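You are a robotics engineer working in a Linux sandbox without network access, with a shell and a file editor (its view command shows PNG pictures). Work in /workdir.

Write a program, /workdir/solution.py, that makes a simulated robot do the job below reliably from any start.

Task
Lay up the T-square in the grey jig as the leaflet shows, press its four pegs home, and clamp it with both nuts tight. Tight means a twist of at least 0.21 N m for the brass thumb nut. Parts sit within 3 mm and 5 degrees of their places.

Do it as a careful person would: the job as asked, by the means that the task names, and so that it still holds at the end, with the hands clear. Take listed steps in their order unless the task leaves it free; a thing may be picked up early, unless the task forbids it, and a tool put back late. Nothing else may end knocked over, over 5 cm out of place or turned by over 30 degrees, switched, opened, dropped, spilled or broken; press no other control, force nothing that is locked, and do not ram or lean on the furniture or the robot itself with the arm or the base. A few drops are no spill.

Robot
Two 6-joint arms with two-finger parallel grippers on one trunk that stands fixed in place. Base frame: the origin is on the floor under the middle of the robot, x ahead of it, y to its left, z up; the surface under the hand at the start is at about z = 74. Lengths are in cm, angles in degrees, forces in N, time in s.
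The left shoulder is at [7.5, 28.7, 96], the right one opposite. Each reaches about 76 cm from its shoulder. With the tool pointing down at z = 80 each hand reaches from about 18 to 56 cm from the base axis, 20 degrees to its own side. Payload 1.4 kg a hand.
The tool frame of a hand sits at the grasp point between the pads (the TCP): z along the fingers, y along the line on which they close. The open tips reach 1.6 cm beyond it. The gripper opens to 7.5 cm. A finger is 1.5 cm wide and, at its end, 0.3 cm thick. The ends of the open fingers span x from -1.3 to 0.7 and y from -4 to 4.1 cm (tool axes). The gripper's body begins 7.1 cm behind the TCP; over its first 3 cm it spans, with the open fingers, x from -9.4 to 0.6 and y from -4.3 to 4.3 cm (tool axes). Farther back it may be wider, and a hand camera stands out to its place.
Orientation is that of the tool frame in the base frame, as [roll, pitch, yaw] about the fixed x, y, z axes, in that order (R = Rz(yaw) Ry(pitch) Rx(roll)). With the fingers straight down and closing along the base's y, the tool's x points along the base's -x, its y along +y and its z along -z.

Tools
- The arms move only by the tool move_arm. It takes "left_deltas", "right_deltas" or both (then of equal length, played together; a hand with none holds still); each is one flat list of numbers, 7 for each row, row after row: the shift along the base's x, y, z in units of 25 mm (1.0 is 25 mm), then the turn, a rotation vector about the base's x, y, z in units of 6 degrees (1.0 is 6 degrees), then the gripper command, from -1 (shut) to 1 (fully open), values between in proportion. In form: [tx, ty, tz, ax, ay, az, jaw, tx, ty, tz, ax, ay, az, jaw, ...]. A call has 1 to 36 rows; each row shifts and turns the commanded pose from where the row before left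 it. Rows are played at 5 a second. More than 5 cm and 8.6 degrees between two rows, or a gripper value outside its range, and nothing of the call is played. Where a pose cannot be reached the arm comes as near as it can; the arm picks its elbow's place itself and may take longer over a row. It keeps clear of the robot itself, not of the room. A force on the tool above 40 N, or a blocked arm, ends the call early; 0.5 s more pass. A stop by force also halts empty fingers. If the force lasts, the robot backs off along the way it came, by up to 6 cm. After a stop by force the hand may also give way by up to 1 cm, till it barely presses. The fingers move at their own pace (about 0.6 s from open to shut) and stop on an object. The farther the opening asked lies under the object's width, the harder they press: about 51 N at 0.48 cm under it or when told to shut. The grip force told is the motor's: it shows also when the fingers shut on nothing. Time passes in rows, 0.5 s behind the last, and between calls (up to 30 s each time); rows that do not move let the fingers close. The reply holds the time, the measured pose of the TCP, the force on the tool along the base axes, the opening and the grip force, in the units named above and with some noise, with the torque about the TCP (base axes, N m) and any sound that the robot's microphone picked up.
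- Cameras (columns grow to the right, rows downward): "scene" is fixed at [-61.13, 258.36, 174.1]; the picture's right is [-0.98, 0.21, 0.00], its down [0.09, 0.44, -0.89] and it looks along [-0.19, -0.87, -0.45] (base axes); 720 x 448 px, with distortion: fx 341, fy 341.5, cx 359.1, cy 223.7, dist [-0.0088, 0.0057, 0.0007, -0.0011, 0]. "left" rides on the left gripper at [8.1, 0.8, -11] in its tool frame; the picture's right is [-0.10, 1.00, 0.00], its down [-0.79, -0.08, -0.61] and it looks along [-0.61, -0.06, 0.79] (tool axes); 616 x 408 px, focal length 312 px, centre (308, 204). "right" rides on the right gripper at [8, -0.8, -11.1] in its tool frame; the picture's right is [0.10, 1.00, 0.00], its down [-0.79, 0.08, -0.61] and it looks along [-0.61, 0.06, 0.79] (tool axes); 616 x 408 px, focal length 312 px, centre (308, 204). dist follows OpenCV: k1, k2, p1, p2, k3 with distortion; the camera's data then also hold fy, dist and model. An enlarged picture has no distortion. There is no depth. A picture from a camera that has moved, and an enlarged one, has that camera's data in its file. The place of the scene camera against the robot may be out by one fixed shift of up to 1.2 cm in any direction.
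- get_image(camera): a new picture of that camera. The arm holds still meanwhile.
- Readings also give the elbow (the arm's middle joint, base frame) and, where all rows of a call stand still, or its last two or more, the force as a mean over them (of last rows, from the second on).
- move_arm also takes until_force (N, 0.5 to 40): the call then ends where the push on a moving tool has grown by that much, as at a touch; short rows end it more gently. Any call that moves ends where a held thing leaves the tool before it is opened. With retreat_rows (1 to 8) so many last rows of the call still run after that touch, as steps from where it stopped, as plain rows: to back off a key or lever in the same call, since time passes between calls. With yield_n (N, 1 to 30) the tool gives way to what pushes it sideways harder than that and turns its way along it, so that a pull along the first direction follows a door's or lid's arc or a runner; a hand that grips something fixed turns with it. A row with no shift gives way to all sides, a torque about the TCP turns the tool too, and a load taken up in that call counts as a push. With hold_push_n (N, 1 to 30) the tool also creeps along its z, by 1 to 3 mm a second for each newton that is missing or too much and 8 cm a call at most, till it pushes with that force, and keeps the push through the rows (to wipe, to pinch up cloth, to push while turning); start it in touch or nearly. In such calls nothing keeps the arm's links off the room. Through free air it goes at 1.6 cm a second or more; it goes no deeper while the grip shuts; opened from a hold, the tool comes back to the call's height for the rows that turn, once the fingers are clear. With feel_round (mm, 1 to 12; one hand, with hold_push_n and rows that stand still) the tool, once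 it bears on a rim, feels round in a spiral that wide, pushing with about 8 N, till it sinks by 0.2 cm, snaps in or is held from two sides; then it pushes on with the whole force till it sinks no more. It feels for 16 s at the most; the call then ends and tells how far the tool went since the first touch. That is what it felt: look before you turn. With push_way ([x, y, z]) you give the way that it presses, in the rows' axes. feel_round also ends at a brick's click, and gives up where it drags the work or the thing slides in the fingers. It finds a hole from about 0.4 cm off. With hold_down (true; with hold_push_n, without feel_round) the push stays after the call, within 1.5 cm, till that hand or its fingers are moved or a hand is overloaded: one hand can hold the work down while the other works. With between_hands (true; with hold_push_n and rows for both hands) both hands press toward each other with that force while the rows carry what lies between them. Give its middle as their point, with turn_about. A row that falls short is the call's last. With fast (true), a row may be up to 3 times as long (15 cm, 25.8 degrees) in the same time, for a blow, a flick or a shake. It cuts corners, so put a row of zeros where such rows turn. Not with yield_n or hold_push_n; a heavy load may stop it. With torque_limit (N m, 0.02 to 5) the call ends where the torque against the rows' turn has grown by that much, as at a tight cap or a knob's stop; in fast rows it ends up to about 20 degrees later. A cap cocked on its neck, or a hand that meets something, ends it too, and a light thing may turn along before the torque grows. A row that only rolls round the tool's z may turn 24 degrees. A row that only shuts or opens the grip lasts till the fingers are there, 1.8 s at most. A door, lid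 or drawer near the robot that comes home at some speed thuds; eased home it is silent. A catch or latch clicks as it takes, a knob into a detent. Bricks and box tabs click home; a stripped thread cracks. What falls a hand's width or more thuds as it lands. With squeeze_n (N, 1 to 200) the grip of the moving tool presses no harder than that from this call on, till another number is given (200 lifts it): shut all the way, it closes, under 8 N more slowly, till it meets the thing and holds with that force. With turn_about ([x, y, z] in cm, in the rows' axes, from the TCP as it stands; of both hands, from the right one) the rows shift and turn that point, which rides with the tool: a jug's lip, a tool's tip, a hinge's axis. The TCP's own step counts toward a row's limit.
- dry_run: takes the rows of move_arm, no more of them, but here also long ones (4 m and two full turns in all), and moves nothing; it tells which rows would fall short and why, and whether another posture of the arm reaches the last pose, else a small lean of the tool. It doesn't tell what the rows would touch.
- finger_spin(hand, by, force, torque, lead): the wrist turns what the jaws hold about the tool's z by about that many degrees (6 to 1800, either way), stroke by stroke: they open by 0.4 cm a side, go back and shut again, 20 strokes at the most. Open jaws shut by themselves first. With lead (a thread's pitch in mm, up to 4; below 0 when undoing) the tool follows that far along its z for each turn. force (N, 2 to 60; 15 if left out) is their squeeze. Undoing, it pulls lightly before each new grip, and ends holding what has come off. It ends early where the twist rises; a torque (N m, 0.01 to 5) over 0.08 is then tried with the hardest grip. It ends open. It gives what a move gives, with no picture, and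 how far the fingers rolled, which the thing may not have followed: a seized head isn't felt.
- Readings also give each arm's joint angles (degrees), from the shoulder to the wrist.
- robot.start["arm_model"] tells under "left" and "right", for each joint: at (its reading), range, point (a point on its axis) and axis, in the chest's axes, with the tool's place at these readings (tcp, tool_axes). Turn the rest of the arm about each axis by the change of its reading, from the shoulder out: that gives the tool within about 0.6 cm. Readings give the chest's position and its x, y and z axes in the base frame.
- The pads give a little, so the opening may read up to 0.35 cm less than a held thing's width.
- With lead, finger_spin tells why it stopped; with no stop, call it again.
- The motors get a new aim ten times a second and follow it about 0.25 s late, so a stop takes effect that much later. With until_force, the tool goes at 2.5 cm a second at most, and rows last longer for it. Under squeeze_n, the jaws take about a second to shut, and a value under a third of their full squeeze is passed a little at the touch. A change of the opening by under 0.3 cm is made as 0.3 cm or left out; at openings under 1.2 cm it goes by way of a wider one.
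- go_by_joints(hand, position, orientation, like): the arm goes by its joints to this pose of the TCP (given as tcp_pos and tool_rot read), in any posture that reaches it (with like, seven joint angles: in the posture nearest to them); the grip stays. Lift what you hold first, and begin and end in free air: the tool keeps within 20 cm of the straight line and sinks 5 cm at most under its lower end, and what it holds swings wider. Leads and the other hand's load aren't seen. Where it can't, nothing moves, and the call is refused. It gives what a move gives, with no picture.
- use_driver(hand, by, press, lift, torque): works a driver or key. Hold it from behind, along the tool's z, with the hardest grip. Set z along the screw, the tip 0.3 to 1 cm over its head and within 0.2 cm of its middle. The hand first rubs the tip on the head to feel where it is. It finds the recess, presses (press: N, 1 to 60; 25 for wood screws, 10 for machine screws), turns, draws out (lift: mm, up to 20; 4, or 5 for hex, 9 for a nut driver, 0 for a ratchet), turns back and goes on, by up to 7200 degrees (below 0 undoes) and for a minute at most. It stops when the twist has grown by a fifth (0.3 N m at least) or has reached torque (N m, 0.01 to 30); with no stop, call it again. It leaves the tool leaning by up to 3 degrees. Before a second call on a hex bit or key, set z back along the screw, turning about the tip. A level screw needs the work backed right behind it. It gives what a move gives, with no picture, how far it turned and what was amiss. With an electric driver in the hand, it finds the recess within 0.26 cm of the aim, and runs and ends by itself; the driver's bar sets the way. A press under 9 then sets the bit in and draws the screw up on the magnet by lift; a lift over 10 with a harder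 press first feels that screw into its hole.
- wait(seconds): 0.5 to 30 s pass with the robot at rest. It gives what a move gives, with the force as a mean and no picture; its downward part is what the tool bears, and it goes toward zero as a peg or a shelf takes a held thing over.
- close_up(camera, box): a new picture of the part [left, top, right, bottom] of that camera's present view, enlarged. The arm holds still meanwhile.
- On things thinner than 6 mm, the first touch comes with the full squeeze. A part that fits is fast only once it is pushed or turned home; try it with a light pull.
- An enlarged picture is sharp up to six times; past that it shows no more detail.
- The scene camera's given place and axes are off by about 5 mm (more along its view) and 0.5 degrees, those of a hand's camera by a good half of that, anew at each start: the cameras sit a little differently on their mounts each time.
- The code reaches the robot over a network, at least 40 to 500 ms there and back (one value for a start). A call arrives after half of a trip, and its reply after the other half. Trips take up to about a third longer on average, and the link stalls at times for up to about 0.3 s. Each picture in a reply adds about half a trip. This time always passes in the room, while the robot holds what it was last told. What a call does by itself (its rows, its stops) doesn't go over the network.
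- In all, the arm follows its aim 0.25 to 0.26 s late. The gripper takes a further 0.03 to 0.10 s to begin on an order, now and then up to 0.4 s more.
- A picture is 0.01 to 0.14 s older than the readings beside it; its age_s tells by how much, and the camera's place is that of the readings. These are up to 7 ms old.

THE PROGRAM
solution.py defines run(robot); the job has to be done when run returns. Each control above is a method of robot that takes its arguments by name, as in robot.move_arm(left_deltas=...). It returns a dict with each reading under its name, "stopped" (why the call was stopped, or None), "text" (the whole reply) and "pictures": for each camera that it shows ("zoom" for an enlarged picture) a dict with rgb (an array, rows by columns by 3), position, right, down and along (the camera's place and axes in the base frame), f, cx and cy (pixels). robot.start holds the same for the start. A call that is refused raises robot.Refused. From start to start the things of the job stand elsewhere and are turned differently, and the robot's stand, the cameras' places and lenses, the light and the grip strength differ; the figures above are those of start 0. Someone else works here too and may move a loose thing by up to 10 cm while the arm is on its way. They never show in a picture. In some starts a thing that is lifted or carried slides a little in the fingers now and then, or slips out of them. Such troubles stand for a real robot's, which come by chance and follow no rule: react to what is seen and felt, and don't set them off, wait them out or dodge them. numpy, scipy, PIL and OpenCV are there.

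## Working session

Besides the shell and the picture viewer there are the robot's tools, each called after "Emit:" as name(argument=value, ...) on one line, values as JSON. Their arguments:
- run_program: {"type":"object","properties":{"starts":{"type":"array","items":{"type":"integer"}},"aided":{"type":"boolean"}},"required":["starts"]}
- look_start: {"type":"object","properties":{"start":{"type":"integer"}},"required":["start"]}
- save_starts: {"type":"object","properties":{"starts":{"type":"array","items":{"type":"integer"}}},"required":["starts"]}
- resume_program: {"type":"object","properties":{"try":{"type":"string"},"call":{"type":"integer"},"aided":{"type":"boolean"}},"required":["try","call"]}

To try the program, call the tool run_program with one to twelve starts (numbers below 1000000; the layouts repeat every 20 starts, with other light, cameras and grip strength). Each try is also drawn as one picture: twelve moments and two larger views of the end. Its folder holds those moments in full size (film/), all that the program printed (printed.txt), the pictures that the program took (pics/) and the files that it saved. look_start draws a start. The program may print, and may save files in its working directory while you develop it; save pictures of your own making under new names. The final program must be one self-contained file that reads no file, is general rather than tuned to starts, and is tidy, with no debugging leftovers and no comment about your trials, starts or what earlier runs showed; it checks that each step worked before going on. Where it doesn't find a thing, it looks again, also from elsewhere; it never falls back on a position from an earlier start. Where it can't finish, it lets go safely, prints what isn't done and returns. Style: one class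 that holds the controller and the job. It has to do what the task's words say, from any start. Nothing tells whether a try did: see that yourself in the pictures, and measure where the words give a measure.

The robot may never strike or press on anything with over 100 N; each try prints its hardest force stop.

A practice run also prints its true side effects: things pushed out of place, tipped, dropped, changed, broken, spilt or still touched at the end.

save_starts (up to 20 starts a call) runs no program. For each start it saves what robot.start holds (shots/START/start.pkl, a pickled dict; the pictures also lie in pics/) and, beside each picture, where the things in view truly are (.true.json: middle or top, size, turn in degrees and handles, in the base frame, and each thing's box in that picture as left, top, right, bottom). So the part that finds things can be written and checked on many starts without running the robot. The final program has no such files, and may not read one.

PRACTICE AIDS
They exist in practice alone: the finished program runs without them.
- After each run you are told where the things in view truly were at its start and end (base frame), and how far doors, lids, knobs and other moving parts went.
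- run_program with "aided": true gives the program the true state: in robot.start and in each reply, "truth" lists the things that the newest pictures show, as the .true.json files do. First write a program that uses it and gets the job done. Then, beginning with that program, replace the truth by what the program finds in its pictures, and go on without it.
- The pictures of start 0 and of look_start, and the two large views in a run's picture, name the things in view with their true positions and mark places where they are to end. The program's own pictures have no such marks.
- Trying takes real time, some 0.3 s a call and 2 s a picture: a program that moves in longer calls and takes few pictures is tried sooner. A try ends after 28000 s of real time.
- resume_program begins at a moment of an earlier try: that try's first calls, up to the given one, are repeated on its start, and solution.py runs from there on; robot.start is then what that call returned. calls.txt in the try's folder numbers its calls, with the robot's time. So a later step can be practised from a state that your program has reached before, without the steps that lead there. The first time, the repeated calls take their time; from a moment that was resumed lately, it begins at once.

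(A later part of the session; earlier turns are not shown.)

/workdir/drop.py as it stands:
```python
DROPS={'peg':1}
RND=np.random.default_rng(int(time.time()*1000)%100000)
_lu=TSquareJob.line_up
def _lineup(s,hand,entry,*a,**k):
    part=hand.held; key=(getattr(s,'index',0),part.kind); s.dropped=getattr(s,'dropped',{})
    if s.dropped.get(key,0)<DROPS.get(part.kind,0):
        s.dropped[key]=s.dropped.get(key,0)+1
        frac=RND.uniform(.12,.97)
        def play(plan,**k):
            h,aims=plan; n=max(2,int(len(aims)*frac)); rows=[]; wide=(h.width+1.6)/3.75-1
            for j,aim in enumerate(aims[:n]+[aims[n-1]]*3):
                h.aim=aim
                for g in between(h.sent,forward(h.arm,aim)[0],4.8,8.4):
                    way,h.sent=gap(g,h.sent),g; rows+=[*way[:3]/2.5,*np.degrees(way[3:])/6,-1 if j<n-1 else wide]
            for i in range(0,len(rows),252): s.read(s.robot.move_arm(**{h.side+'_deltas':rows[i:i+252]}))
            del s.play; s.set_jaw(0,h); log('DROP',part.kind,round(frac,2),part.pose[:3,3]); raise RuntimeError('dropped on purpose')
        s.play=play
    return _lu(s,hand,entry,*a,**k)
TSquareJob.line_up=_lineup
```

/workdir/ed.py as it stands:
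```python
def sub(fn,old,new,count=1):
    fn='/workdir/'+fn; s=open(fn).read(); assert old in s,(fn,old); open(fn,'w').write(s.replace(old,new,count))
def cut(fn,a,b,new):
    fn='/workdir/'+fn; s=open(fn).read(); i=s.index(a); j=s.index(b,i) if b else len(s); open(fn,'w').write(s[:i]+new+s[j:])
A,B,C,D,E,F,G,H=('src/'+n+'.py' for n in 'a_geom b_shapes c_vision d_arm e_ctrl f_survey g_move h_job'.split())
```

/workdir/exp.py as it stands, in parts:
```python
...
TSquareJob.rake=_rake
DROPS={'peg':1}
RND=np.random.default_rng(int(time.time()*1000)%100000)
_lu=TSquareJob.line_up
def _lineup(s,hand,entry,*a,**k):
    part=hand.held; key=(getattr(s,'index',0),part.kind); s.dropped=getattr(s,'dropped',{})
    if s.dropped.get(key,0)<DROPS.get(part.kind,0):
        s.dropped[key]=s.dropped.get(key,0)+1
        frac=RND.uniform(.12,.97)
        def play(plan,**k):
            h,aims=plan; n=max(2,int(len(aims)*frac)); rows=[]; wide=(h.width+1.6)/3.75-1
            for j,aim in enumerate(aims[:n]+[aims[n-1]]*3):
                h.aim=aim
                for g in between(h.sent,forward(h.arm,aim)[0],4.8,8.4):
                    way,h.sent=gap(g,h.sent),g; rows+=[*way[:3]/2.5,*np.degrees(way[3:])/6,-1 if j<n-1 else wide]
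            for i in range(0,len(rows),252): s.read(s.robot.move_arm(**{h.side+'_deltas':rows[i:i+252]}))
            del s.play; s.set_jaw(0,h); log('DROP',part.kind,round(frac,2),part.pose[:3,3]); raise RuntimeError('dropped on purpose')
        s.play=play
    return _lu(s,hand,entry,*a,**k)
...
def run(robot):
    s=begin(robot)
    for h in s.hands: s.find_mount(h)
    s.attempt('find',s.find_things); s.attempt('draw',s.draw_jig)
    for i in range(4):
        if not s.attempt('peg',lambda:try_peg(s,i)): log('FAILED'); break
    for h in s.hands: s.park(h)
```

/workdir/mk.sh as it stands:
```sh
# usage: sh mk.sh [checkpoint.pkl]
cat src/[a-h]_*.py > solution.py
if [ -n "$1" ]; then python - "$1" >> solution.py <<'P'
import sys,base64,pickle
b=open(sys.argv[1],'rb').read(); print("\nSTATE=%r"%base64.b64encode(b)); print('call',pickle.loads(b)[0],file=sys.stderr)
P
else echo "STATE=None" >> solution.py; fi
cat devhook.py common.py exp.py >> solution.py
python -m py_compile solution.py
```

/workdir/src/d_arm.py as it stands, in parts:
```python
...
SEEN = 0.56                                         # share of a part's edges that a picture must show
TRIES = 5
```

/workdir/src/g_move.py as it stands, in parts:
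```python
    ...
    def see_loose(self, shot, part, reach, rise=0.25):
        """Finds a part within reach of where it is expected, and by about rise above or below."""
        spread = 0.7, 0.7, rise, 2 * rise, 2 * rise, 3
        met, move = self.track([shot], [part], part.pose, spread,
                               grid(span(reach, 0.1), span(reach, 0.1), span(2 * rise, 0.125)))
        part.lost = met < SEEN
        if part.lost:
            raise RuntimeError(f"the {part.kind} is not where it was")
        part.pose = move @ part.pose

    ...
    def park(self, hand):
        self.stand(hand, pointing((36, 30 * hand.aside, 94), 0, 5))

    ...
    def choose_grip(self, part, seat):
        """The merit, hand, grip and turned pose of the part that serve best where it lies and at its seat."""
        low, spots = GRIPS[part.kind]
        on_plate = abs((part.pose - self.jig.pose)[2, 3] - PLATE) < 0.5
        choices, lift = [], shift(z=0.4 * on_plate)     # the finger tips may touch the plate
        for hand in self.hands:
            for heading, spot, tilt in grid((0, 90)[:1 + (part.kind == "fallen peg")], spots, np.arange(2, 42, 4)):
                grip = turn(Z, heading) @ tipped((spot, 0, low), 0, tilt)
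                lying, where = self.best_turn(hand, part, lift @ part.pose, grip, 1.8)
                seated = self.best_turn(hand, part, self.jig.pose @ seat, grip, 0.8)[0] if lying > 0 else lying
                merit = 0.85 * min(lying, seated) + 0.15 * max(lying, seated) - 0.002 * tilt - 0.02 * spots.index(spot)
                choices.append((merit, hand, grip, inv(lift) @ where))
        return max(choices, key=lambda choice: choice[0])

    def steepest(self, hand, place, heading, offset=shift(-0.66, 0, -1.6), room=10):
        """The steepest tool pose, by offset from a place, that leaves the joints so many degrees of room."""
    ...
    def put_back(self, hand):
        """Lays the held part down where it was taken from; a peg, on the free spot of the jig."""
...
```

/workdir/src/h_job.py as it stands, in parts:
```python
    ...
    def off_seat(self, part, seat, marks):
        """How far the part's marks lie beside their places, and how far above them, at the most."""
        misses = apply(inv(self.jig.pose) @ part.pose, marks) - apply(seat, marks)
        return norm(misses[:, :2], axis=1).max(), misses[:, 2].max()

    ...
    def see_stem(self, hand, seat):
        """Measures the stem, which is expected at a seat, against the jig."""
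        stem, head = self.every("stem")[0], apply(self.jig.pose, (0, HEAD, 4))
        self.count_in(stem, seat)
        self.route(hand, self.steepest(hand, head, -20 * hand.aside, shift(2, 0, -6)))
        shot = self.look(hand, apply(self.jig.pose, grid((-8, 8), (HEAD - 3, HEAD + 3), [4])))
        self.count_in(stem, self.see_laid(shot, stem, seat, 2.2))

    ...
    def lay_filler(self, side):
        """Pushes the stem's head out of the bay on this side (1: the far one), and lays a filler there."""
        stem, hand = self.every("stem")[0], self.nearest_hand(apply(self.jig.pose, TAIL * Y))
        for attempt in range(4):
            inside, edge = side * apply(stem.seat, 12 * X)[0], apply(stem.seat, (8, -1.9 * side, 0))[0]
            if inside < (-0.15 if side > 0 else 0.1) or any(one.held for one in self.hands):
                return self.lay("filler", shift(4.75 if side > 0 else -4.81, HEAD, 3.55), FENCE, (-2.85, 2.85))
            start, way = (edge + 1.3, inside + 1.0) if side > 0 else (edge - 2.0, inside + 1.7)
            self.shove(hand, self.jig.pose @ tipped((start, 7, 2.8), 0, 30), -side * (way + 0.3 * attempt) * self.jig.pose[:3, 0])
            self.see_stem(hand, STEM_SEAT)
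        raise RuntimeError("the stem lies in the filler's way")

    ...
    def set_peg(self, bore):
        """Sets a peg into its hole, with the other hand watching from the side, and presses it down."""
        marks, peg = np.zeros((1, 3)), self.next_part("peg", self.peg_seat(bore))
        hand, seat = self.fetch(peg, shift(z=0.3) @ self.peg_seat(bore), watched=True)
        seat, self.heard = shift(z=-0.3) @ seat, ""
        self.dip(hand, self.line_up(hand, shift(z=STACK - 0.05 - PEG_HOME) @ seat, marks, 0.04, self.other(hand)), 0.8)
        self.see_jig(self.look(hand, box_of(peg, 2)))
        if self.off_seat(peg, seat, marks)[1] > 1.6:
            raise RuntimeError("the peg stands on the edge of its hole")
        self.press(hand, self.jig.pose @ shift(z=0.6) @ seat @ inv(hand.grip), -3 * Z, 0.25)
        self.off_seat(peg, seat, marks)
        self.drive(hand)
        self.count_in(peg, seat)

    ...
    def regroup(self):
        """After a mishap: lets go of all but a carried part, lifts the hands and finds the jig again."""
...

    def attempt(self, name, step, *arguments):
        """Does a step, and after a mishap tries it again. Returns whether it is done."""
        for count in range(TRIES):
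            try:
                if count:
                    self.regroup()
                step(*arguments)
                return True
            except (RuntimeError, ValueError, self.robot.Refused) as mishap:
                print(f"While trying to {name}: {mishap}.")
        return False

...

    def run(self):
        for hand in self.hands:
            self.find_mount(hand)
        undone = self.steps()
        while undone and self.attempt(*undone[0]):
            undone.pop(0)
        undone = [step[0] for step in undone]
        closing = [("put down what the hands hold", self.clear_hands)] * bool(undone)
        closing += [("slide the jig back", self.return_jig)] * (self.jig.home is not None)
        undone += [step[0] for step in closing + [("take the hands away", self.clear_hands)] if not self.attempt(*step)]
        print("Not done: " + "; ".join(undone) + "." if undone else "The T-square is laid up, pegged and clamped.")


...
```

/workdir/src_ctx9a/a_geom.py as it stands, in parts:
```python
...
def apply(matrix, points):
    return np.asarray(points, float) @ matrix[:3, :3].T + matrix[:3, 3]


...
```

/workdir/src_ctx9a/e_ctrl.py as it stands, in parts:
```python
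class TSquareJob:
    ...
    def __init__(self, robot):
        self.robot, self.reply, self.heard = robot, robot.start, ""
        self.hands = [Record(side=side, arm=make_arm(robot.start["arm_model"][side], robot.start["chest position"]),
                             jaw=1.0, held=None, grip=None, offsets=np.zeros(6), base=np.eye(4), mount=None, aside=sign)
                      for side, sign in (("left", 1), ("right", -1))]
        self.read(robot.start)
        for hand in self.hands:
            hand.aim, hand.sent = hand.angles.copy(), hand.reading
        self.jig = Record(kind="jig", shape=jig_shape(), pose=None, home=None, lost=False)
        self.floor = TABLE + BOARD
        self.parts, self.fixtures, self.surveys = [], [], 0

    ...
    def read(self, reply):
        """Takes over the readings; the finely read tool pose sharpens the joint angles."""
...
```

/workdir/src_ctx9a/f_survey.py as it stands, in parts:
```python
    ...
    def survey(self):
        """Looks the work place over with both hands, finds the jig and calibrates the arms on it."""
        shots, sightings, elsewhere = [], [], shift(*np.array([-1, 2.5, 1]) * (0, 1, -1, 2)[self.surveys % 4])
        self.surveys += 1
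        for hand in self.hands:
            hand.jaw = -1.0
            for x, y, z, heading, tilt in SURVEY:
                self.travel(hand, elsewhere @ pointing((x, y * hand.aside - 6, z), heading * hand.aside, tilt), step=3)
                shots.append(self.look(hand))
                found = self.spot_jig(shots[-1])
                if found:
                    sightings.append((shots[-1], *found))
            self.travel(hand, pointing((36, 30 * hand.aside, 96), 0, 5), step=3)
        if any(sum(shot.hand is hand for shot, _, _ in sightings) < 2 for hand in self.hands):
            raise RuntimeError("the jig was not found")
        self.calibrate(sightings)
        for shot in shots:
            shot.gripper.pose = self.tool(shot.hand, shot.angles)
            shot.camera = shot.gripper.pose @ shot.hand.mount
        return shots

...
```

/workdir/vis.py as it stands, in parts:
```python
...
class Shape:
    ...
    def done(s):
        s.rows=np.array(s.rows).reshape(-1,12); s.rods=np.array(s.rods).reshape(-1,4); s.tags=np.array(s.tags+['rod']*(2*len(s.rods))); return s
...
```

View /workdir/v/a.png

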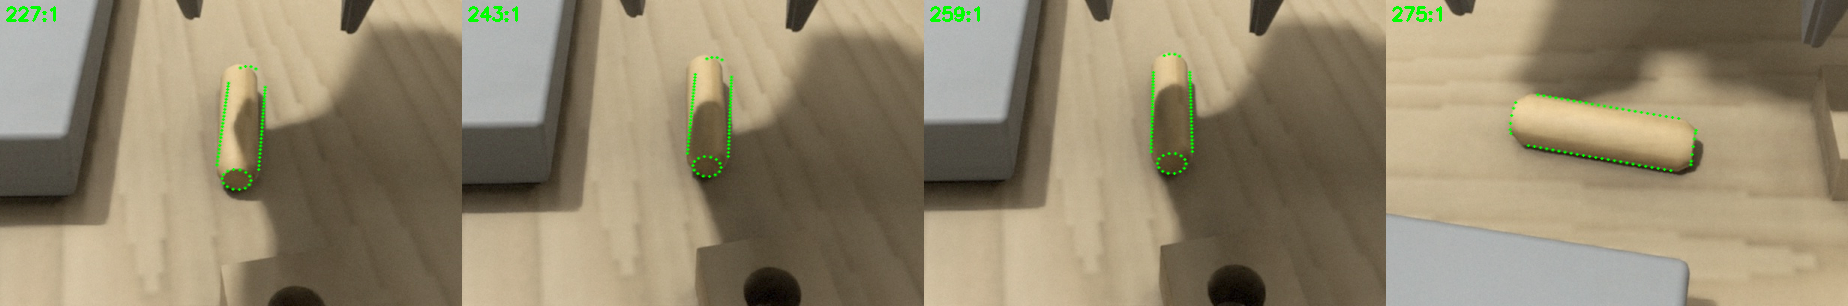

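```bash
cd /workdir && python - <<'E'
from ed import *
sub(G,'''        part.lost = met < SEEN
        if part.lost:
            raise RuntimeError(f"the {part.kind} is not where it was")''','''        part.lost = met < (0.38 if part.kind == "fallen peg" else SEEN)
        if part.lost:
            raise RuntimeError(f"the {part.kind} is not where it was")''')
sub(G,'''        return max(choices, key=lambda choice: choice[0])

    def steepest''','''        chance = np.random.default_rng(self.retries)    # a retry gets a slightly different grip and view
        return max(choices, key=lambda choice: choice[0] * (1 + 0.03 * min(self.retries, 3) * chance.random()))

    def steepest''')
sub(D,'TRIES = 5','TRIES = 8')
sub(D,'self.parts, self.fixtures, self.surveys = [], [], 0','self.parts, self.fixtures, self.retries = [], [], 0')
sub(F,'''(0, 1, -1, 2)[self.surveys % 4])
        self.surveys += 1
''','''(0, 1, -1, 2)[self.retries % 4])
''')
cut(H,'    def attempt(self','    def run(self)','''    def empty_hands(self):
        for hand in self.hands:
            if hand.held:
                self.put_back(hand)

    def clear_hands(self):
        self.regroup()
        self.empty_hands()
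        for hand in self.hands:
            self.park(hand)

    def attempt(self, name, step, *arguments):
        """Does a step, and after a mishap tries it again, at times with a fresh grip. Returns whether it is done."""
        for self.retries in range(TRIES):
            try:
                if self.retries:
                    self.regroup()
                if self.retries % 4 == 3:
                    self.empty_hands()
                step(*arguments)
                return True
            except (RuntimeError, ValueError, self.robot.Refused) as mishap:
                print(f"While trying to {name}: {mishap}.")
        return False

''')
sub(H,'''        for attempt in range(4):
            inside, edge = side * apply(stem.seat, 12 * X)[0], apply(stem.seat, (8, -1.9 * side, 0))[0]
            if inside < (-0.15 if side > 0 else 0.1) or any(one.held for one in self.hands):
''','''        carrying = any(one.held for one in self.hands)
        if self.retries and not carrying:
            self.see_stem(hand, stem.seat)
        for attempt in range(4):
            inside, edge = side * apply(stem.seat, 12 * X)[0], apply(stem.seat, (8, -1.9 * side, 0))[0]
            if inside < (-0.15 if side > 0 else 0.1) or carrying:
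''')
sub(H,'''        self.off_seat(peg, seat, marks)
''','')
E
grep -n "surveys\|self.parts, self.fixtures" src/*.py; python - <<'E'
s=open('/workdir/drop.py').read()
s=s.replace("DROPS={'peg':1}","DROPS={'peg':.25,'dark cheek':.4,'red cheek':.3,'stem':.35,'filler':.25,'bar':.4,'nut':.2}")
s=s.replace("    if s.dropped.get(key,0)<DROPS.get(part.kind,0):\n        s.dropped[key]=s.dropped.get(key,0)+1\n","    first=key not in s.dropped; s.dropped[key]=1\n    if first and RND.random()<DROPS.get(part.kind,0):\n")
s=s.replace("RND=np.random.default_rng(int(time.time()*1000)%100000)","RND=np.random.default_rng()")
open('/workdir/drop.py','w').write(s)
E
sed -n '/^STOP=99/,$p' exp_full.py > exp_full_tail.py; cat logs.py drop.py exp_full_tail.py > exp.py; sh mk.sh; df -h /workdir | tail -1
```

```text
src/e_ctrl.py:16:        self.parts, self.fixtures, self.surveys = [], [], 0
src/f_survey.py:32:        shots, sightings, elsewhere = [], [], shift(*np.array([-1, 2.5, 1]) * (0, 1, -1, 2)[self.surveys % 4])
src/f_survey.py:33:        self.surveys += 1
src/f_survey.py:53:        self.parts, self.fixtures = [], []
/dev/vda        252G  6.1G   76G   8% /
Traceback (most recent call last):
  File "<stdin>", line 14, in <module>
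  File "/workdir/ed.py", line 2, in sub
    fn='/workdir/'+fn; s=open(fn).read(); assert old in s,(fn,old); open(fn,'w').write(s.replace(old,new,count))
                                                 ^^^^^^^^
AssertionError: ('/workdir/src/d_arm.py', 'self.parts, self.fixtures, self.surveys = [], [], 0')
```

```bash
cd /workdir && python - <<'E'
from ed import *
sub(E,'self.parts, self.fixtures, self.surveys = [], [], 0','self.parts, self.fixtures, self.retries = [], [], 0')
sub(F,'''(0, 1, -1, 2)[self.surveys % 4])
        self.surveys += 1
''','''(0, 1, -1, 2)[self.retries % 4])
''')
cut(H,'    def clear_hands(self)','    def run(self)','')
cut(H,'    def attempt(self','    def run(self)','''    def empty_hands(self):
        for hand in self.hands:
            if hand.held:
                self.put_back(hand)

    def clear_hands(self):
        self.regroup()
        self.empty_hands()
        for hand in self.hands:
            self.park(hand)

    def attempt(self, name, step, *arguments):
        """Does a step, and after a mishap tries it again, at times with a fresh grip. Returns whether it is done."""
        for self.retries in range(TRIES):
            try:
                if self.retries:
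                    self.regroup()
                if self.retries % 4 == 3:
                    self.empty_hands()
                step(*arguments)
                return True
            except (RuntimeError, ValueError, self.robot.Refused) as mishap:
                print(f"While trying to {name}: {mishap}.")
        return False

''')
sub(H,'''        for attempt in range(4):
            inside, edge = side * apply(stem.seat, 12 * X)[0], apply(stem.seat, (8, -1.9 * side, 0))[0]
            if inside < (-0.15 if side > 0 else 0.1) or any(one.held for one in self.hands):
''','''        carrying = any(one.held for one in self.hands)
        if self.retries and not carrying:
            self.see_stem(hand, stem.seat)
        for attempt in range(4):
            inside, edge = side * apply(stem.seat, 12 * X)[0], apply(stem.seat, (8, -1.9 * side, 0))[0]
            if inside < (-0.15 if side > 0 else 0.1) or carrying:
''')
sub(H,'''        self.off_seat(peg, seat, marks)
''','')
E
sh mk.sh; grep -n "def clear_hands\|def attempt\|TRIES\|chance" solution.py; pip list 2>/dev/null | grep -i -E "flake|lint"
```

```text
718:TRIES = 8
1212:        chance = np.random.default_rng(self.retries)    # a retry gets a slightly different grip and view
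1213:        return max(choices, key=lambda choice: choice[0] * (1 + 0.03 * min(self.retries, 3) * chance.random()))
1790:    def clear_hands(self):
1796:    def attempt(self, name, step, *arguments):
1798:        for self.retries in range(TRIES):
```

Emit:
run_program(starts=[110,111,112,113,114,115,116,117,118,119,120,121])

```text
start 110: the program ran to its end; ended at 1195 s after 735 calls; force stops 0; side effects: none; picture: runs/060_start110/film.png
truly, at the start (base frame, cm): dark head cheek middle [54.5, 24.0, 76.3], turned -90.0 degrees; long stem middle [70.9, -6.5, 76.0], turned -90.0 degrees; red head cheek middle [54.5, 32.0, 76.1], turned -90.0 degrees; clamping bar middle [57.5, 16.2, 76.4], turned -90.0 degrees; filler block middle [67.5, -29.0, 76.0], turned -90.0 degrees; filler block middle [67.5, -37.0, 76.0], turned -90.0 degrees; brass thumb nut middle [49.5, -29.0, 75.6], turned -90.0 degrees; brass thumb nut middle [49.5, -37.0, 75.6], turned -90.0 degrees; birch peg middle [58.0, -27.5, 76.3], turned -90.0 degrees; birch peg middle [58.0, -32.0, 76.3], turned -90.0 degrees; birch peg middle [58.0, -36.5, 76.3], turned -90.0 degrees; birch peg middle [58.0, -41.0, 76.3], turned -90.0 degrees; squaring jig middle [54.3, -6.5, 78.4], turned -90.0 degrees; square board middle [58.5, -5.0, 74.9], turned -90.0 degrees
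truly, at the end (base frame, cm): dark head cheek middle [54.3, 4.7, 78.0], turned -91.0 degrees; long stem middle [54.2, -7.4, 78.7], turned -90.0 degrees; red head cheek middle [54.3, 4.7, 79.2], turned -90.0 degrees; clamping bar middle [51.2, 12.0, 75.5], turned 83.0 degrees; filler block middle [59.0, 4.7, 78.7], turned -90.0 degrees; filler block middle [49.5, 4.8, 78.7], turned -90.0 degrees; brass thumb nut middle [49.5, -29.0, 75.6], turned -90.0 degrees; brass thumb nut middle [49.5, -37.0, 75.6], turned -90.0 degrees; birch peg middle [59.1, 4.7, 79.3], turned -46.0 degrees; birch peg middle [55.3, 4.7, 79.3], turned -32.0 degrees; birch peg middle [53.3, 4.7, 79.2], turned -46.0 degrees; birch peg middle [49.5, 4.8, 79.2], turned 63.0 degrees; squaring jig middle [54.2, -6.8, 78.4], turned -90.0 degrees; square board middle [58.5, -5.0, 74.9], turned -90.0 degrees
While trying to lay the near filler: dropped on purpose.
While trying to set peg 4 in: dropped on purpose.
While trying to lay the bar: dropped on purpose.
While trying to lay the bar: no hand can take the bar to its place.
While trying to lay the bar: no hand can take the bar to its place.
While trying to lay the bar: no hand can take the bar to its place.
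While trying to lay the bar: no hand can take the bar to its place.
While trying to lay the bar: no hand can take the bar to its place.
While trying to lay the bar: no hand can take the bar to its place.
While trying to lay the bar: no hand can take the bar to its place.
Not done: lay the bar; set the far nut on; set the near nut on; run the far nut down; run the near nut down snug; make the far nut snug; tighten the far nut; tighten the near nut.

start 111: the program ran to its end; ended at 171 s after 106 calls; force stops 0; side effects: none; picture: runs/060_start111/film.png
truly, at the start (base frame, cm): dark head cheek middle [54.5, 24.0, 76.3], turned -90.0 degrees; long stem middle [70.9, -6.5, 76.0], turned -90.0 degrees; red head cheek middle [54.5, 32.0, 76.1], turned -90.0 degrees; clamping bar middle [57.5, 16.2, 76.4], turned -90.0 degrees; filler block middle [67.5, -29.0, 76.0], turned -90.0 degrees; filler block middle [67.5, -37.0, 76.0], turned -90.0 degrees; brass thumb nut middle [49.5, -29.0, 75.6], turned -90.0 degrees; brass thumb nut middle [49.5, -37.0, 75.6], turned -90.0 degrees; birch peg middle [58.0, -32.0, 76.3], turned -90.0 degrees; birch peg middle [58.0, -36.5, 76.3], turned -90.0 degrees; birch peg middle [58.0, -41.0, 76.3], turned -90.0 degrees; squaring jig middle [54.3, -6.5, 78.4], turned -90.0 degrees; square board middle [58.5, -5.0, 74.9], turned -90.0 degrees
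truly, at the end (base frame, cm): dark head cheek middle [52.9, 11.3, 75.4], turned 89.0 degrees; long stem middle [70.9, -6.5, 76.0], turned -90.0 degrees; red head cheek middle [54.5, 32.0, 76.1], turned -90.0 degrees; clamping bar middle [57.5, 16.2, 76.4], turned -90.0 degrees; filler block middle [67.5, -29.0, 76.0], turned -90.0 degrees; filler block middle [67.5, -37.0, 76.0], turned -90.0 degrees; brass thumb nut middle [49.5, -29.0, 75.6], turned -90.0 degrees; brass thumb nut middle [49.5, -37.0, 75.6], turned -90.0 degrees; birch peg middle [58.0, -27.5, 76.3], turned -90.0 degrees; birch peg middle [58.0, -32.0, 76.3], turned -90.0 degrees; birch peg middle [58.0, -36.5, 76.3], turned -90.0 degrees; squaring jig middle [54.0, -6.7, 78.4], turned -90.0 degrees; square board middle [58.5, -5.0, 74.9], turned -90.0 degrees
While trying to lay the dark cheek: dropped on purpose.
While trying to lay the dark cheek: no hand can take the dark cheek to its place.
While trying to lay the dark cheek: no hand can take the dark cheek to its place.
While trying to lay the dark cheek: no hand can take the dark cheek to its place.
While trying to lay the dark cheek: no hand can take the dark cheek to its place.
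While trying to lay the dark cheek: no hand can take the dark cheek to its place.
While trying to lay the dark cheek: no hand can take the dark cheek to its place.
While trying to lay the dark cheek: no hand can take the dark cheek to its place.
Not done: lay the dark cheek; lay the stem; push the stem to its stop; lay the far filler; lay the near filler; lay the red cheek; set peg 1 in; press peg 1 home; set peg 2 in; press peg 2 home; set peg 3 in; press peg 3 home; set peg 4 in; press peg 4 home; lay the bar; set the far nut on; set the near nut on; run the far nut down; run the near nut down snug; make the far nut snug; tighten the far nut; tighten the near nut.

start 112: the program ran to its end; ended at 1496 s after 975 calls; force stops 0; side effects: none; picture: runs/060_start112/film.png
truly, at the start (base frame, cm): dark head cheek middle [54.5, 24.0, 76.3], turned -90.0 degrees; long stem middle [70.9, -6.5, 76.0], turned -90.0 degrees; red head cheek middle [54.5, 32.0, 76.1], turned -90.0 degrees; clamping bar middle [57.5, 16.2, 76.4], turned -90.0 degrees; filler block middle [67.5, -29.0, 76.0], turned -90.0 degrees; filler block middle [67.5, -37.0, 76.0], turned -90.0 degrees; brass thumb nut middle [49.5, -29.0, 75.6], turned -90.0 degrees; brass thumb nut middle [49.5, -37.0, 75.6], turned -90.0 degrees; birch peg middle [58.0, -27.5, 76.3], turned -90.0 degrees; birch peg middle [58.0, -32.0, 76.3], turned -90.0 degrees; birch peg middle [58.0, -36.5, 76.3], turned -90.0 degrees; birch peg middle [58.0, -41.0, 76.3], turned -90.0 degrees; squaring jig middle [54.3, -6.5, 78.4], turned -90.0 degrees; square board middle [58.5, -5.0, 74.9], turned -90.0 degrees
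truly, at the end (base frame, cm): dark head cheek middle [54.0, 4.7, 78.0], turned -91.0 degrees; long stem middle [53.9, -7.4, 78.7], turned -91.0 degrees; red head cheek middle [54.0, 4.7, 79.2], turned -91.0 degrees; clamping bar middle [54.0, 4.8, 80.2], turned -91.0 degrees; filler block middle [58.8, 4.6, 78.7], turned -90.0 degrees; filler block middle [49.2, 4.8, 78.7], turned -91.0 degrees; brass thumb nut middle [63.8, 4.6, 82.2], turned -83.0 degrees; brass thumb nut middle [56.9, -10.4, 78.0], turned 6.0 degrees; birch peg middle [58.8, 4.7, 79.3], turned -47.0 degrees; birch peg middle [55.1, 4.7, 79.2], turned -56.0 degrees; birch peg middle [53.0, 4.7, 79.3], turned 167.0 degrees; birch peg middle [49.3, 4.8, 79.2], turned -31.0 degrees; squaring jig middle [53.9, -6.8, 78.4], turned -91.0 degrees; square board middle [58.5, -5.0, 74.9], turned -90.0 degrees
While trying to lay the dark cheek: dropped on purpose.
While trying to lay the stem: dropped on purpose.
While trying to lay the far filler: the filler does not lie flat in its place.
While trying to lay the red cheek: dropped on purpose.
While trying to set peg 2 in: dropped on purpose.
While trying to set peg 3 in: dropped on purpose.
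While trying to lay the bar: dropped on purpose.
While trying to set the far nut on: the nut is not where it was.
While trying to set the near nut on: dropped on purpose.
While trying to set the near nut on: the nut was not found.
While trying to set the near nut on: the nut was not found.
While trying to set the near nut on: the nut was not found.
While trying to set the near nut on: the nut was not found.
While trying to set the near nut on: the nut was not found.
While trying to set the near nut on: the nut was not found.
While trying to set the near nut on: the nut was not found.
Not done: set the near nut on; run the far nut down; run the near nut down snug; make the far nut snug; tighten the far nut; tighten the near nut.

start 113: the program ran to its end; ended at 1803 s after 1143 calls; force stops 0; side effects: none; picture: runs/060_start113/film.png
truly, at the start (base frame, cm): dark head cheek middle [54.5, 24.0, 76.3], turned -90.0 degrees; long stem middle [70.9, -6.5, 76.0], turned -90.0 degrees; red head cheek middle [54.5, 32.0, 76.1], turned -90.0 degrees; clamping bar middle [57.5, 16.2, 76.4], turned -90.0 degrees; filler block middle [67.5, -37.0, 76.0], turned -90.0 degrees; brass thumb nut middle [49.5, -29.0, 75.6], turned -90.0 degrees; brass thumb nut middle [49.5, -37.0, 75.6], turned -90.0 degrees; birch peg middle [58.0, -36.5, 76.3], turned -90.0 degrees; birch peg middle [58.0, -41.0, 76.3], turned -90.0 degrees; squaring jig middle [54.3, -6.5, 78.4], turned -90.0 degrees; square board middle [58.5, -5.0, 74.9], turned -90.0 degrees
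truly, at the end (base frame, cm): dark head cheek middle [54.1, 4.6, 78.0], turned -91.0 degrees; long stem middle [53.9, -7.5, 78.7], turned -91.0 degrees; red head cheek middle [54.1, 4.6, 79.2], turned -91.0 degrees; clamping bar middle [54.0, 4.7, 80.1], turned -90.0 degrees; filler block middle [58.9, 4.6, 78.7], turned -91.0 degrees; filler block middle [49.3, 4.7, 78.7], turned -91.0 degrees; brass thumb nut middle [63.9, 4.5, 81.5], turned -21.0 degrees; brass thumb nut middle [44.3, 4.8, 81.4], turned -123.0 degrees; birch peg middle [58.9, 4.6, 79.3], turned -42.0 degrees; birch peg middle [55.1, 4.6, 79.3], turned -35.0 degrees; birch peg middle [53.0, 4.6, 79.2], turned -57.0 degrees; birch peg middle [49.3, 4.7, 79.2], turned -14.0 degrees; squaring jig middle [53.9, -6.8, 78.4], turned -91.0 degrees; square board middle [58.5, -5.0, 74.9], turned -90.0 degrees
While trying to lay the dark cheek: the dark cheek stands on the edge of its place.
While trying to set peg 2 in: dropped on purpose.
The T-square is laid up, pegged and clamped.

start 114: the program ran to its end; ended at 375 s after 199 calls; force stops 0; side effects: none; picture: runs/060_start114/film.png
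truly, at the start (base frame, cm): dark head cheek middle [54.5, 24.0, 76.3], turned -90.0 degrees; long stem middle [70.9, -6.5, 76.0], turned -90.0 degrees; red head cheek middle [54.5, 32.0, 76.1], turned -90.0 degrees; clamping bar middle [57.5, 16.2, 76.4], turned -90.0 degrees; filler block middle [67.5, -29.0, 76.0], turned -90.0 degrees; filler block middle [67.5, -37.0, 76.0], turned -90.0 degrees; brass thumb nut middle [49.5, -29.0, 75.6], turned -90.0 degrees; brass thumb nut middle [49.5, -37.0, 75.6], turned -90.0 degrees; birch peg middle [58.0, -27.5, 76.3], turned -90.0 degrees; birch peg middle [58.0, -32.0, 76.3], turned -90.0 degrees; birch peg middle [58.0, -36.5, 76.3], turned -90.0 degrees; birch peg middle [58.0, -41.0, 76.3], turned -90.0 degrees; squaring jig middle [54.3, -6.5, 78.4], turned -90.0 degrees; square board middle [58.5, -5.0, 74.9], turned -90.0 degrees
truly, at the end (base frame, cm): dark head cheek middle [50.6, 13.7, 76.6], turned -91.0 degrees; long stem middle [70.9, -6.5, 76.0], turned -90.0 degrees; red head cheek middle [54.5, 32.0, 76.1], turned -90.0 degrees; clamping bar middle [57.6, 16.0, 76.4], turned -91.0 degrees; filler block middle [67.5, -29.0, 76.0], turned -90.0 degrees; filler block middle [67.5, -37.0, 76.0], turned -90.0 degrees; brass thumb nut middle [49.5, -29.0, 75.6], turned -90.0 degrees; brass thumb nut middle [49.5, -37.0, 75.6], turned -90.0 degrees; birch peg middle [58.0, -27.5, 76.3], turned -90.0 degrees; birch peg middle [58.0, -32.0, 76.3], turned -90.0 degrees; birch peg middle [58.0, -36.5, 76.3], turned -90.0 degrees; squaring jig middle [54.3, -6.5, 78.4], turned -90.0 degrees; square board middle [58.5, -5.0, 74.9], turned -90.0 degrees
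While trying to lay the dark cheek: dropped on purpose.
While trying to lay the dark cheek: the dark cheek was not found.
While trying to lay the dark cheek: the dark cheek was not found.
While trying to lay the dark cheek: the dark cheek was not found.
While trying to lay the dark cheek: the dark cheek is not as it was in the fingers.
While trying to lay the dark cheek: the dark cheek was not found.
While trying to lay the dark cheek: the dark cheek was not found.
While trying to lay the dark cheek: the dark cheek was not found.
Not done: lay the dark cheek; lay the stem; push the stem to its stop; lay the far filler; lay the near filler; lay the red cheek; set peg 1 in; press peg 1 home; set peg 2 in; press peg 2 home; set peg 3 in; press peg 3 home; set peg 4 in; press peg 4 home; lay the bar; set the far nut on; set the near nut on; run the far nut down; run the near nut down snug; make the far nut snug; tighten the far nut; tighten the near nut.

start 115: the program ran to its end; ended at 2126 s after 1244 calls; force stops 0; side effects: none; picture: runs/060_start115/film.png
truly, at the start (base frame, cm): dark head cheek middle [54.5, 24.0, 76.3], turned -90.0 degrees; long stem middle [70.9, -6.5, 76.0], turned -90.0 degrees; red head cheek middle [54.5, 32.0, 76.1], turned -90.0 degrees; clamping bar middle [57.5, 16.2, 76.4], turned -90.0 degrees; filler block middle [67.5, -29.0, 76.0], turned -90.0 degrees; filler block middle [67.5, -37.0, 76.0], turned -90.0 degrees; brass thumb nut middle [49.5, -29.0, 75.6], turned -90.0 degrees; brass thumb nut middle [49.5, -37.0, 75.6], turned -90.0 degrees; birch peg middle [58.0, -27.5, 76.3], turned -90.0 degrees; birch peg middle [58.0, -32.0, 76.3], turned -90.0 degrees; birch peg middle [58.0, -36.5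, 76.3], turned -90.0 degrees; birch peg middle [58.0, -41.0, 76.3], turned -90.0 degrees; squaring jig middle [54.3, -6.5, 78.4], turned -90.0 degrees; square board middle [58.5, -5.0, 74.9], turned -90.0 degrees
truly, at the end (base frame, cm): dark head cheek middle [54.0, 4.9, 78.0], turned -90.0 degrees; long stem middle [54.0, -7.2, 78.7], turned -90.0 degrees; red head cheek middle [54.0, 4.9, 79.2], turned -90.0 degrees; clamping bar middle [53.9, 5.0, 80.1], turned -90.0 degrees; filler block middle [58.8, 4.9, 78.7], turned -90.0 degrees; filler block middle [49.2, 4.9, 78.7], turned -90.0 degrees; brass thumb nut middle [63.8, 5.0, 81.5], turned 5.0 degrees; brass thumb nut middle [44.2, 5.0, 81.4], turned -130.0 degrees; birch peg middle [58.7, 4.9, 79.3], turned -147.0 degrees; birch peg middle [55.0, 4.9, 79.2], turned -41.0 degrees; birch peg middle [52.9, 4.9, 79.3], turned -151.0 degrees; birch peg middle [49.2, 4.9, 79.2], turned -13.0 degrees; squaring jig middle [54.0, -6.5, 78.4], turned -90.0 degrees; square board middle [58.5, -5.0, 74.9], turned -90.0 degrees
While trying to lay the near filler: dropped on purpose.
While trying to lay the red cheek: dropped on purpose.
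While trying to lay the red cheek: the red cheek is not where it was.
While trying to set peg 1 in: dropped on purpose.
While trying to set peg 3 in: dropped on purpose.
While trying to lay the bar: dropped on purpose.
While trying to run the far nut down: a move ended early: stopped in row 9 (left hand): the held thing left the tool; the commanded pose is now the measured one.
The T-square is laid up, pegged and clamped.

start 116: the program ran to its end; ended at 250 s after 141 calls; force stops 0; side effects: none; picture: runs/060_start116/film.png
truly, at the start (base frame, cm): dark head cheek middle [54.5, 24.0, 76.3], turned -90.0 degrees; long stem middle [70.9, -6.5, 76.0], turned -90.0 degrees; red head cheek middle [54.5, 32.0, 76.1], turned -90.0 degrees; clamping bar middle [57.5, 16.2, 76.4], turned -90.0 degrees; filler block middle [67.5, -29.0, 76.0], turned -90.0 degrees; filler block middle [67.5, -37.0, 76.0], turned -90.0 degrees; brass thumb nut middle [49.5, -29.0, 75.6], turned -90.0 degrees; brass thumb nut middle [49.5, -37.0, 75.6], turned -90.0 degrees; birch peg middle [58.0, -32.0, 76.3], turned -90.0 degrees; birch peg middle [58.0, -36.5, 76.3], turned -90.0 degrees; birch peg middle [58.0, -41.0, 76.3], turned -90.0 degrees; squaring jig middle [54.3, -6.5, 78.4], turned -90.0 degrees; square board middle [58.5, -5.0, 74.9], turned -90.0 degrees
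truly, at the end (base frame, cm): dark head cheek middle [52.0, 12.4, 75.4], turned 81.0 degrees; long stem middle [71.0, -6.5, 76.0], turned -90.0 degrees; red head cheek middle [54.5, 32.0, 76.1], turned -90.0 degrees; clamping bar middle [57.6, 16.5, 76.4], turned -92.0 degrees; filler block middle [67.6, -29.0, 76.0], turned -90.0 degrees; filler block middle [67.6, -37.0, 76.0], turned -90.0 degrees; brass thumb nut middle [49.6, -29.0, 75.6], turned -90.0 degrees; brass thumb nut middle [49.6, -37.0, 75.6], turned -90.0 degrees; birch peg middle [58.1, -27.5, 76.3], turned -90.0 degrees; birch peg middle [58.1, -32.0, 76.3], turned -90.0 degrees; birch peg middle [58.1, -36.5, 76.3], turned -90.0 degrees; squaring jig middle [54.1, -6.6, 78.4], turned -91.0 degrees; square board middle [58.6, -5.0, 74.9], turned -90.0 degrees
While trying to lay the dark cheek: dropped on purpose.
While trying to lay the dark cheek: the dark cheek was not found.
While trying to lay the dark cheek: the dark cheek was not found.
While trying to lay the dark cheek: the dark cheek was not found.
While trying to lay the dark cheek: the dark cheek was not found.
While trying to lay the dark cheek: no hand can take the dark cheek to its place.
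While trying to lay the dark cheek: no hand can take the dark cheek to its place.
While trying to lay the dark cheek: no hand can take the dark cheek to its place.
Not done: lay the dark cheek; lay the stem; push the stem to its stop; lay the far filler; lay the near filler; lay the red cheek; set peg 1 in; press peg 1 home; set peg 2 in; press peg 2 home; set peg 3 in; press peg 3 home; set peg 4 in; press peg 4 home; lay the bar; set the far nut on; set the near nut on; run the far nut down; run the near nut down snug; make the far nut snug; tighten the far nut; tighten the near nut.

start 117: the program ran to its end; ended at 630 s after 400 calls; force stops 0; side effects: none; picture: runs/060_start117/film.png
truly, at the start (base frame, cm): dark head cheek middle [54.5, 24.0, 76.3], turned -90.0 degrees; long stem middle [70.9, -6.5, 76.0], turned -90.0 degrees; red head cheek middle [54.5, 32.0, 76.1], turned -90.0 degrees; clamping bar middle [57.5, 16.2, 76.4], turned -90.0 degrees; filler block middle [67.5, -29.0, 76.0], turned -90.0 degrees; filler block middle [67.5, -37.0, 76.0], turned -90.0 degrees; brass thumb nut middle [49.5, -29.0, 75.6], turned -90.0 degrees; brass thumb nut middle [49.5, -37.0, 75.6], turned -90.0 degrees; birch peg middle [58.0, -32.0, 76.3], turned -90.0 degrees; birch peg middle [58.0, -36.5, 76.3], turned -90.0 degrees; birch peg middle [58.0, -41.0, 76.3], turned -90.0 degrees; squaring jig middle [54.3, -6.5, 78.4], turned -90.0 degrees; square board middle [58.5, -5.0, 74.9], turned -90.0 degrees
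truly, at the end (base frame, cm): dark head cheek middle [54.2, 4.9, 78.0], turned -90.0 degrees; long stem middle [54.2, -7.2, 78.7], turned -90.0 degrees; red head cheek middle [55.9, 29.0, 75.7], turned -89.0 degrees; clamping bar middle [57.5, 16.2, 76.4], turned -90.0 degrees; filler block middle [59.0, 4.9, 78.7], turned -90.0 degrees; filler block middle [49.5, 4.9, 78.7], turned -90.0 degrees; brass thumb nut middle [49.5, -29.0, 75.6], turned -90.0 degrees; brass thumb nut middle [49.5, -37.0, 75.6], turned -90.0 degrees; birch peg middle [58.0, -27.5, 76.3], turned -90.0 degrees; birch peg middle [58.0, -32.0, 76.3], turned -90.0 degrees; birch peg middle [58.0, -36.5, 76.3], turned -90.0 degrees; squaring jig middle [54.2, -6.6, 78.4], turned -90.0 degrees; square board middle [58.5, -5.0, 74.9], turned -90.0 degrees
While trying to lay the dark cheek: dropped on purpose.
While trying to lay the far filler: dropped on purpose.
While trying to lay the red cheek: dropped on purpose.
While trying to lay the red cheek: no hand can take the red cheek to its place.
While trying to lay the red cheek: no hand can take the red cheek to its place.
While trying to lay the red cheek: no hand can take the red cheek to its place.
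While trying to lay the red cheek: no hand can take the red cheek to its place.
While trying to lay the red cheek: no hand can take the red cheek to its place.
While trying to lay the red cheek: no hand can take the red cheek to its place.
While trying to lay the red cheek: no hand can take the red cheek to its place.
Not done: lay the red cheek; set peg 1 in; press peg 1 home; set peg 2 in; press peg 2 home; set peg 3 in; press peg 3 home; set peg 4 in; press peg 4 home; lay the bar; set the far nut on; set the near nut on; run the far nut down; run the near nut down snug; make the far nut snug; tighten the far nut; tighten the near nut.

start 118: the program ran to its end; ended at 622 s after 406 calls; force stops 0; side effects: none; picture: runs/060_start118/film.png
truly, at the start (base frame, cm): dark head cheek middle [54.5, 24.0, 76.3], turned -90.0 degrees; long stem middle [70.9, -6.5, 76.0], turned -90.0 degrees; red head cheek middle [54.5, 32.0, 76.1], turned -90.0 degrees; clamping bar middle [57.5, 16.2, 76.4], turned -90.0 degrees; filler block middle [67.5, -29.0, 76.0], turned -90.0 degrees; filler block middle [67.5, -37.0, 76.0], turned -90.0 degrees; brass thumb nut middle [49.5, -29.0, 75.6], turned -90.0 degrees; brass thumb nut middle [49.5, -37.0, 75.6], turned -90.0 degrees; birch peg middle [58.0, -27.5, 76.3], turned -90.0 degrees; birch peg middle [58.0, -32.0, 76.3], turned -90.0 degrees; birch peg middle [58.0, -36.5, 76.3], turned -90.0 degrees; birch peg middle [58.0, -41.0, 76.3], turned -90.0 degrees; squaring jig middle [54.3, -6.5, 78.4], turned -90.0 degrees; square board middle [58.5, -5.0, 74.9], turned -90.0 degrees
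truly, at the end (base frame, cm): dark head cheek middle [54.4, 4.8, 78.0], turned -90.0 degrees; long stem middle [54.3, -7.3, 78.7], turned -91.0 degrees; red head cheek middle [55.4, 21.1, 75.7], turned -92.0 degrees; clamping bar middle [57.5, 16.2, 76.4], turned -90.0 degrees; filler block middle [59.1, 4.7, 78.7], turned -91.0 degrees; filler block middle [49.6, 4.8, 78.7], turned -91.0 degrees; brass thumb nut middle [49.5, -29.0, 75.6], turned -90.0 degrees; brass thumb nut middle [49.5, -37.0, 75.6], turned -90.0 degrees; birch peg middle [58.0, -27.5, 76.3], turned -90.0 degrees; birch peg middle [58.0, -32.0, 76.3], turned -90.0 degrees; birch peg middle [58.0, -36.5, 76.3], turned -90.0 degrees; squaring jig middle [54.2, -6.8, 78.4], turned -90.0 degrees; square board middle [58.5, -5.0, 74.9], turned -90.0 degrees
While trying to lay the dark cheek: dropped on purpose.
While trying to lay the stem: dropped on purpose.
While trying to lay the red cheek: dropped on purpose.
While trying to lay the red cheek: no hand can take the red cheek to its place.
While trying to lay the red cheek: no hand can take the red cheek to its place.
While trying to lay the red cheek: no hand can take the red cheek to its place.
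While trying to lay the red cheek: no hand can take the red cheek to its place.
While trying to lay the red cheek: no hand can take the red cheek to its place.
While trying to lay the red cheek: no hand can take the red cheek to its place.
While trying to lay the red cheek: no hand can take the red cheek to its place.
Not done: lay the red cheek; set peg 1 in; press peg 1 home; set peg 2 in; press peg 2 home; set peg 3 in; press peg 3 home; set peg 4 in; press peg 4 home; lay the bar; set the far nut on; set the near nut on; run the far nut down; run the near nut down snug; make the far nut snug; tighten the far nut; tighten the near nut.

start 119: the program ran to its end; ended at 1172 s after 842 calls; force stops 0; side effects: none; picture: runs/060_start119/film.png
truly, at the start (base frame, cm): dark head cheek middle [54.5, 24.0, 76.3], turned -90.0 degrees; long stem middle [70.9, -6.5, 76.0], turned -90.0 degrees; red head cheek middle [54.5, 32.0, 76.1], turned -90.0 degrees; clamping bar middle [57.5, 16.2, 76.4], turned -90.0 degrees; filler block middle [67.5, -29.0, 76.0], turned -90.0 degrees; filler block middle [67.5, -37.0, 76.0], turned -90.0 degrees; brass thumb nut middle [49.5, -29.0, 75.6], turned -90.0 degrees; brass thumb nut middle [49.5, -37.0, 75.6], turned -90.0 degrees; birch peg middle [58.0, -36.5, 76.3], turned -90.0 degrees; birch peg middle [58.0, -41.0, 76.3], turned -90.0 degrees; squaring jig middle [54.3, -6.5, 78.4], turned -90.0 degrees; square board middle [58.5, -5.0, 74.9], turned -90.0 degrees
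truly, at the end (base frame, cm): dark head cheek middle [54.2, 4.9, 78.0], turned -91.0 degrees; long stem middle [54.1, -7.2, 78.7], turned -90.0 degrees; red head cheek middle [54.2, 4.9, 79.2], turned -90.0 degrees; clamping bar middle [57.5, 16.2, 76.4], turned -90.0 degrees; filler block middle [58.9, 4.8, 78.7], turned -90.0 degrees; filler block middle [49.4, 4.9, 78.7], turned -91.0 degrees; brass thumb nut middle [49.4, -28.8, 75.6], turned -91.0 degrees; brass thumb nut middle [49.5, -37.0, 75.6], turned -90.0 degrees; birch peg middle [58.9, 4.8, 79.3], turned -153.0 degrees; birch peg middle [55.2, 4.9, 79.3], turned -45.0 degrees; birch peg middle [53.1, 4.9, 79.3], turned -59.0 degrees; birch peg middle [54.4, 2.7, 79.8], turned -4.0 degrees; squaring jig middle [54.1, -6.6, 78.4], turned -90.0 degrees; square board middle [58.5, -5.0, 74.9], turned -90.0 degrees
While trying to lay the dark cheek: the dark cheek stands on the edge of its place.
While trying to lay the stem: dropped on purpose.
While trying to lay the stem: the stem is not where it was.
While trying to set peg 1 in: dropped on purpose.
While trying to set peg 4 in: dropped on purpose.
While trying to set peg 4 in: the peg is not where it was.
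While trying to set peg 4 in: the fallen peg is not where it was.
While trying to set peg 4 in: the fallen peg is not where it was.
While trying to set peg 4 in: the fallen peg is not where it was.
While trying to set peg 4 in: the fallen peg is not between the fingers.
While trying to set peg 4 in: the fallen peg is not where it was.
While trying to set peg 4 in: the fallen peg is not where it was.
Not done: set peg 4 in; press peg 4 home; lay the bar; set the far nut on; set the near nut on; run the far nut down; run the near nut down snug; make the far nut snug; tighten the far nut; tighten the near nut.

start 120: the program ran to its end; ended at 550 s after 224 calls; force stops 0; side effects: none; picture: runs/060_start120/film.png
truly, at the start (base frame, cm): dark head cheek middle [54.5, 24.0, 76.3], turned -90.0 degrees; long stem middle [70.9, -6.5, 76.0], turned -90.0 degrees; red head cheek middle [54.5, 32.0, 76.1], turned -90.0 degrees; clamping bar middle [57.5, 16.2, 76.4], turned -90.0 degrees; filler block middle [67.5, -29.0, 76.0], turned -90.0 degrees; filler block middle [67.5, -37.0, 76.0], turned -90.0 degrees; brass thumb nut middle [49.5, -29.0, 75.6], turned -90.0 degrees; brass thumb nut middle [49.5, -37.0, 75.6], turned -90.0 degrees; birch peg middle [58.0, -27.5, 76.3], turned -90.0 degrees; birch peg middle [58.0, -32.0, 76.3], turned -90.0 degrees; birch peg middle [58.0, -36.5, 76.3], turned -90.0 degrees; birch peg middle [58.0, -41.0, 76.3], turned -90.0 degrees; squaring jig middle [54.3, -6.5, 78.4], turned -90.0 degrees; square board middle [58.5, -5.0, 74.9], turned -90.0 degrees
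truly, at the end (base frame, cm): dark head cheek middle [54.2, 4.9, 78.0], turned -90.0 degrees; long stem middle [60.3, -8.1, 78.4], turned -90.0 degrees; red head cheek middle [54.5, 32.0, 76.1], turned -90.0 degrees; clamping bar middle [57.5, 16.2, 76.4], turned -90.0 degrees; filler block middle [67.6, -29.0, 76.0], turned -90.0 degrees; filler block middle [67.6, -37.0, 76.0], turned -90.0 degrees; brass thumb nut middle [49.6, -29.0, 75.6], turned -90.0 degrees; brass thumb nut middle [49.6, -37.0, 75.6], turned -90.0 degrees; birch peg middle [58.1, -27.5, 76.3], turned -90.0 degrees; birch peg middle [58.1, -32.0, 76.3], turned -90.0 degrees; birch peg middle [58.1, -36.5, 76.3], turned -90.0 degrees; squaring jig middle [54.1, -6.7, 78.4], turned -90.0 degrees; square board middle [58.6, -5.0, 74.9], turned -90.0 degrees
While trying to lay the stem: dropped on purpose.
While trying to lay the stem: the stem was not found.
While trying to lay the stem: the stem was not found.
While trying to lay the stem: the stem was not found.
While trying to lay the stem: the stem was not found.
While trying to lay the stem: the stem was not found.
While trying to lay the stem: the stem was not found.
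While trying to lay the stem: the stem was not found.
Not done: lay the stem; push the stem to its stop; lay the far filler; lay the near filler; lay the red cheek; set peg 1 in; press peg 1 home; set peg 2 in; press peg 2 home; set peg 3 in; press peg 3 home; set peg 4 in; press peg 4 home; lay the bar; set the far nut on; set the near nut on; run the far nut down; run the near nut down snug; make the far nut snug; tighten the far nut; tighten the near nut.

start 121: the program ran to its end; ended at 928 s after 606 calls; force stops 0; side effects: none; picture: runs/060_start121/film.png
truly, at the start (base frame, cm): dark head cheek middle [54.5, 24.0, 76.3], turned -90.0 degrees; long stem middle [70.9, -6.5, 76.0], turned -90.0 degrees; red head cheek middle [54.5, 32.0, 76.1], turned -90.0 degrees; clamping bar middle [57.5, 16.2, 76.4], turned -90.0 degrees; filler block middle [67.5, -29.0, 76.0], turned -90.0 degrees; filler block middle [67.5, -37.0, 76.0], turned -90.0 degrees; brass thumb nut middle [49.5, -29.0, 75.6], turned -90.0 degrees; brass thumb nut middle [49.5, -37.0, 75.6], turned -90.0 degrees; birch peg middle [58.0, -27.5, 76.3], turned -90.0 degrees; birch peg middle [58.0, -32.0, 76.3], turned -90.0 degrees; birch peg middle [58.0, -36.5, 76.3], turned -90.0 degrees; birch peg middle [58.0, -41.0, 76.3], turned -90.0 degrees; squaring jig middle [54.3, -6.5, 78.4], turned -90.0 degrees; square board middle [58.5, -5.0, 74.9], turned -90.0 degrees
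truly, at the end (base frame, cm): dark head cheek middle [54.3, 4.9, 78.0], turned -91.0 degrees; long stem middle [54.1, -7.2, 78.7], turned -91.0 degrees; red head cheek middle [54.2, 4.9, 79.2], turned -91.0 degrees; clamping bar middle [54.6, 11.1, 75.5], turned -92.0 degrees; filler block middle [59.0, 4.8, 78.7], turned -91.0 degrees; filler block middle [49.5, 4.9, 78.7], turned -91.0 degrees; brass thumb nut middle [49.5, -29.0, 75.6], turned -90.0 degrees; brass thumb nut middle [49.5, -37.0, 75.6], turned -90.0 degrees; birch peg middle [59.0, 4.8, 79.2], turned -46.0 degrees; birch peg middle [55.3, 4.9, 79.2], turned -47.0 degrees; birch peg middle [53.2, 4.9, 79.2], turned -46.0 degrees; birch peg middle [49.5, 5.0, 79.2], turned -16.0 degrees; squaring jig middle [54.1, -6.6, 78.4], turned -91.0 degrees; square board middle [58.5, -5.0, 74.9], turned -90.0 degrees
While trying to lay the bar: dropped on purpose.
While trying to lay the bar: no hand can take the bar to its place.
While trying to lay the bar: no hand can take the bar to its place.
While trying to lay the bar: no hand can take the bar to its place.
While trying to lay the bar: no hand can take the bar to its place.
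While trying to lay the bar: no hand can take the bar to its place.
While trying to lay the bar: no hand can take the bar to its place.
While trying to lay the bar: no hand can take the bar to its place.
Not done: lay the bar; set the far nut on; set the near nut on; run the far nut down; run the near nut down snug; make the far nut snug; tighten the far nut; tighten the near nut.
```

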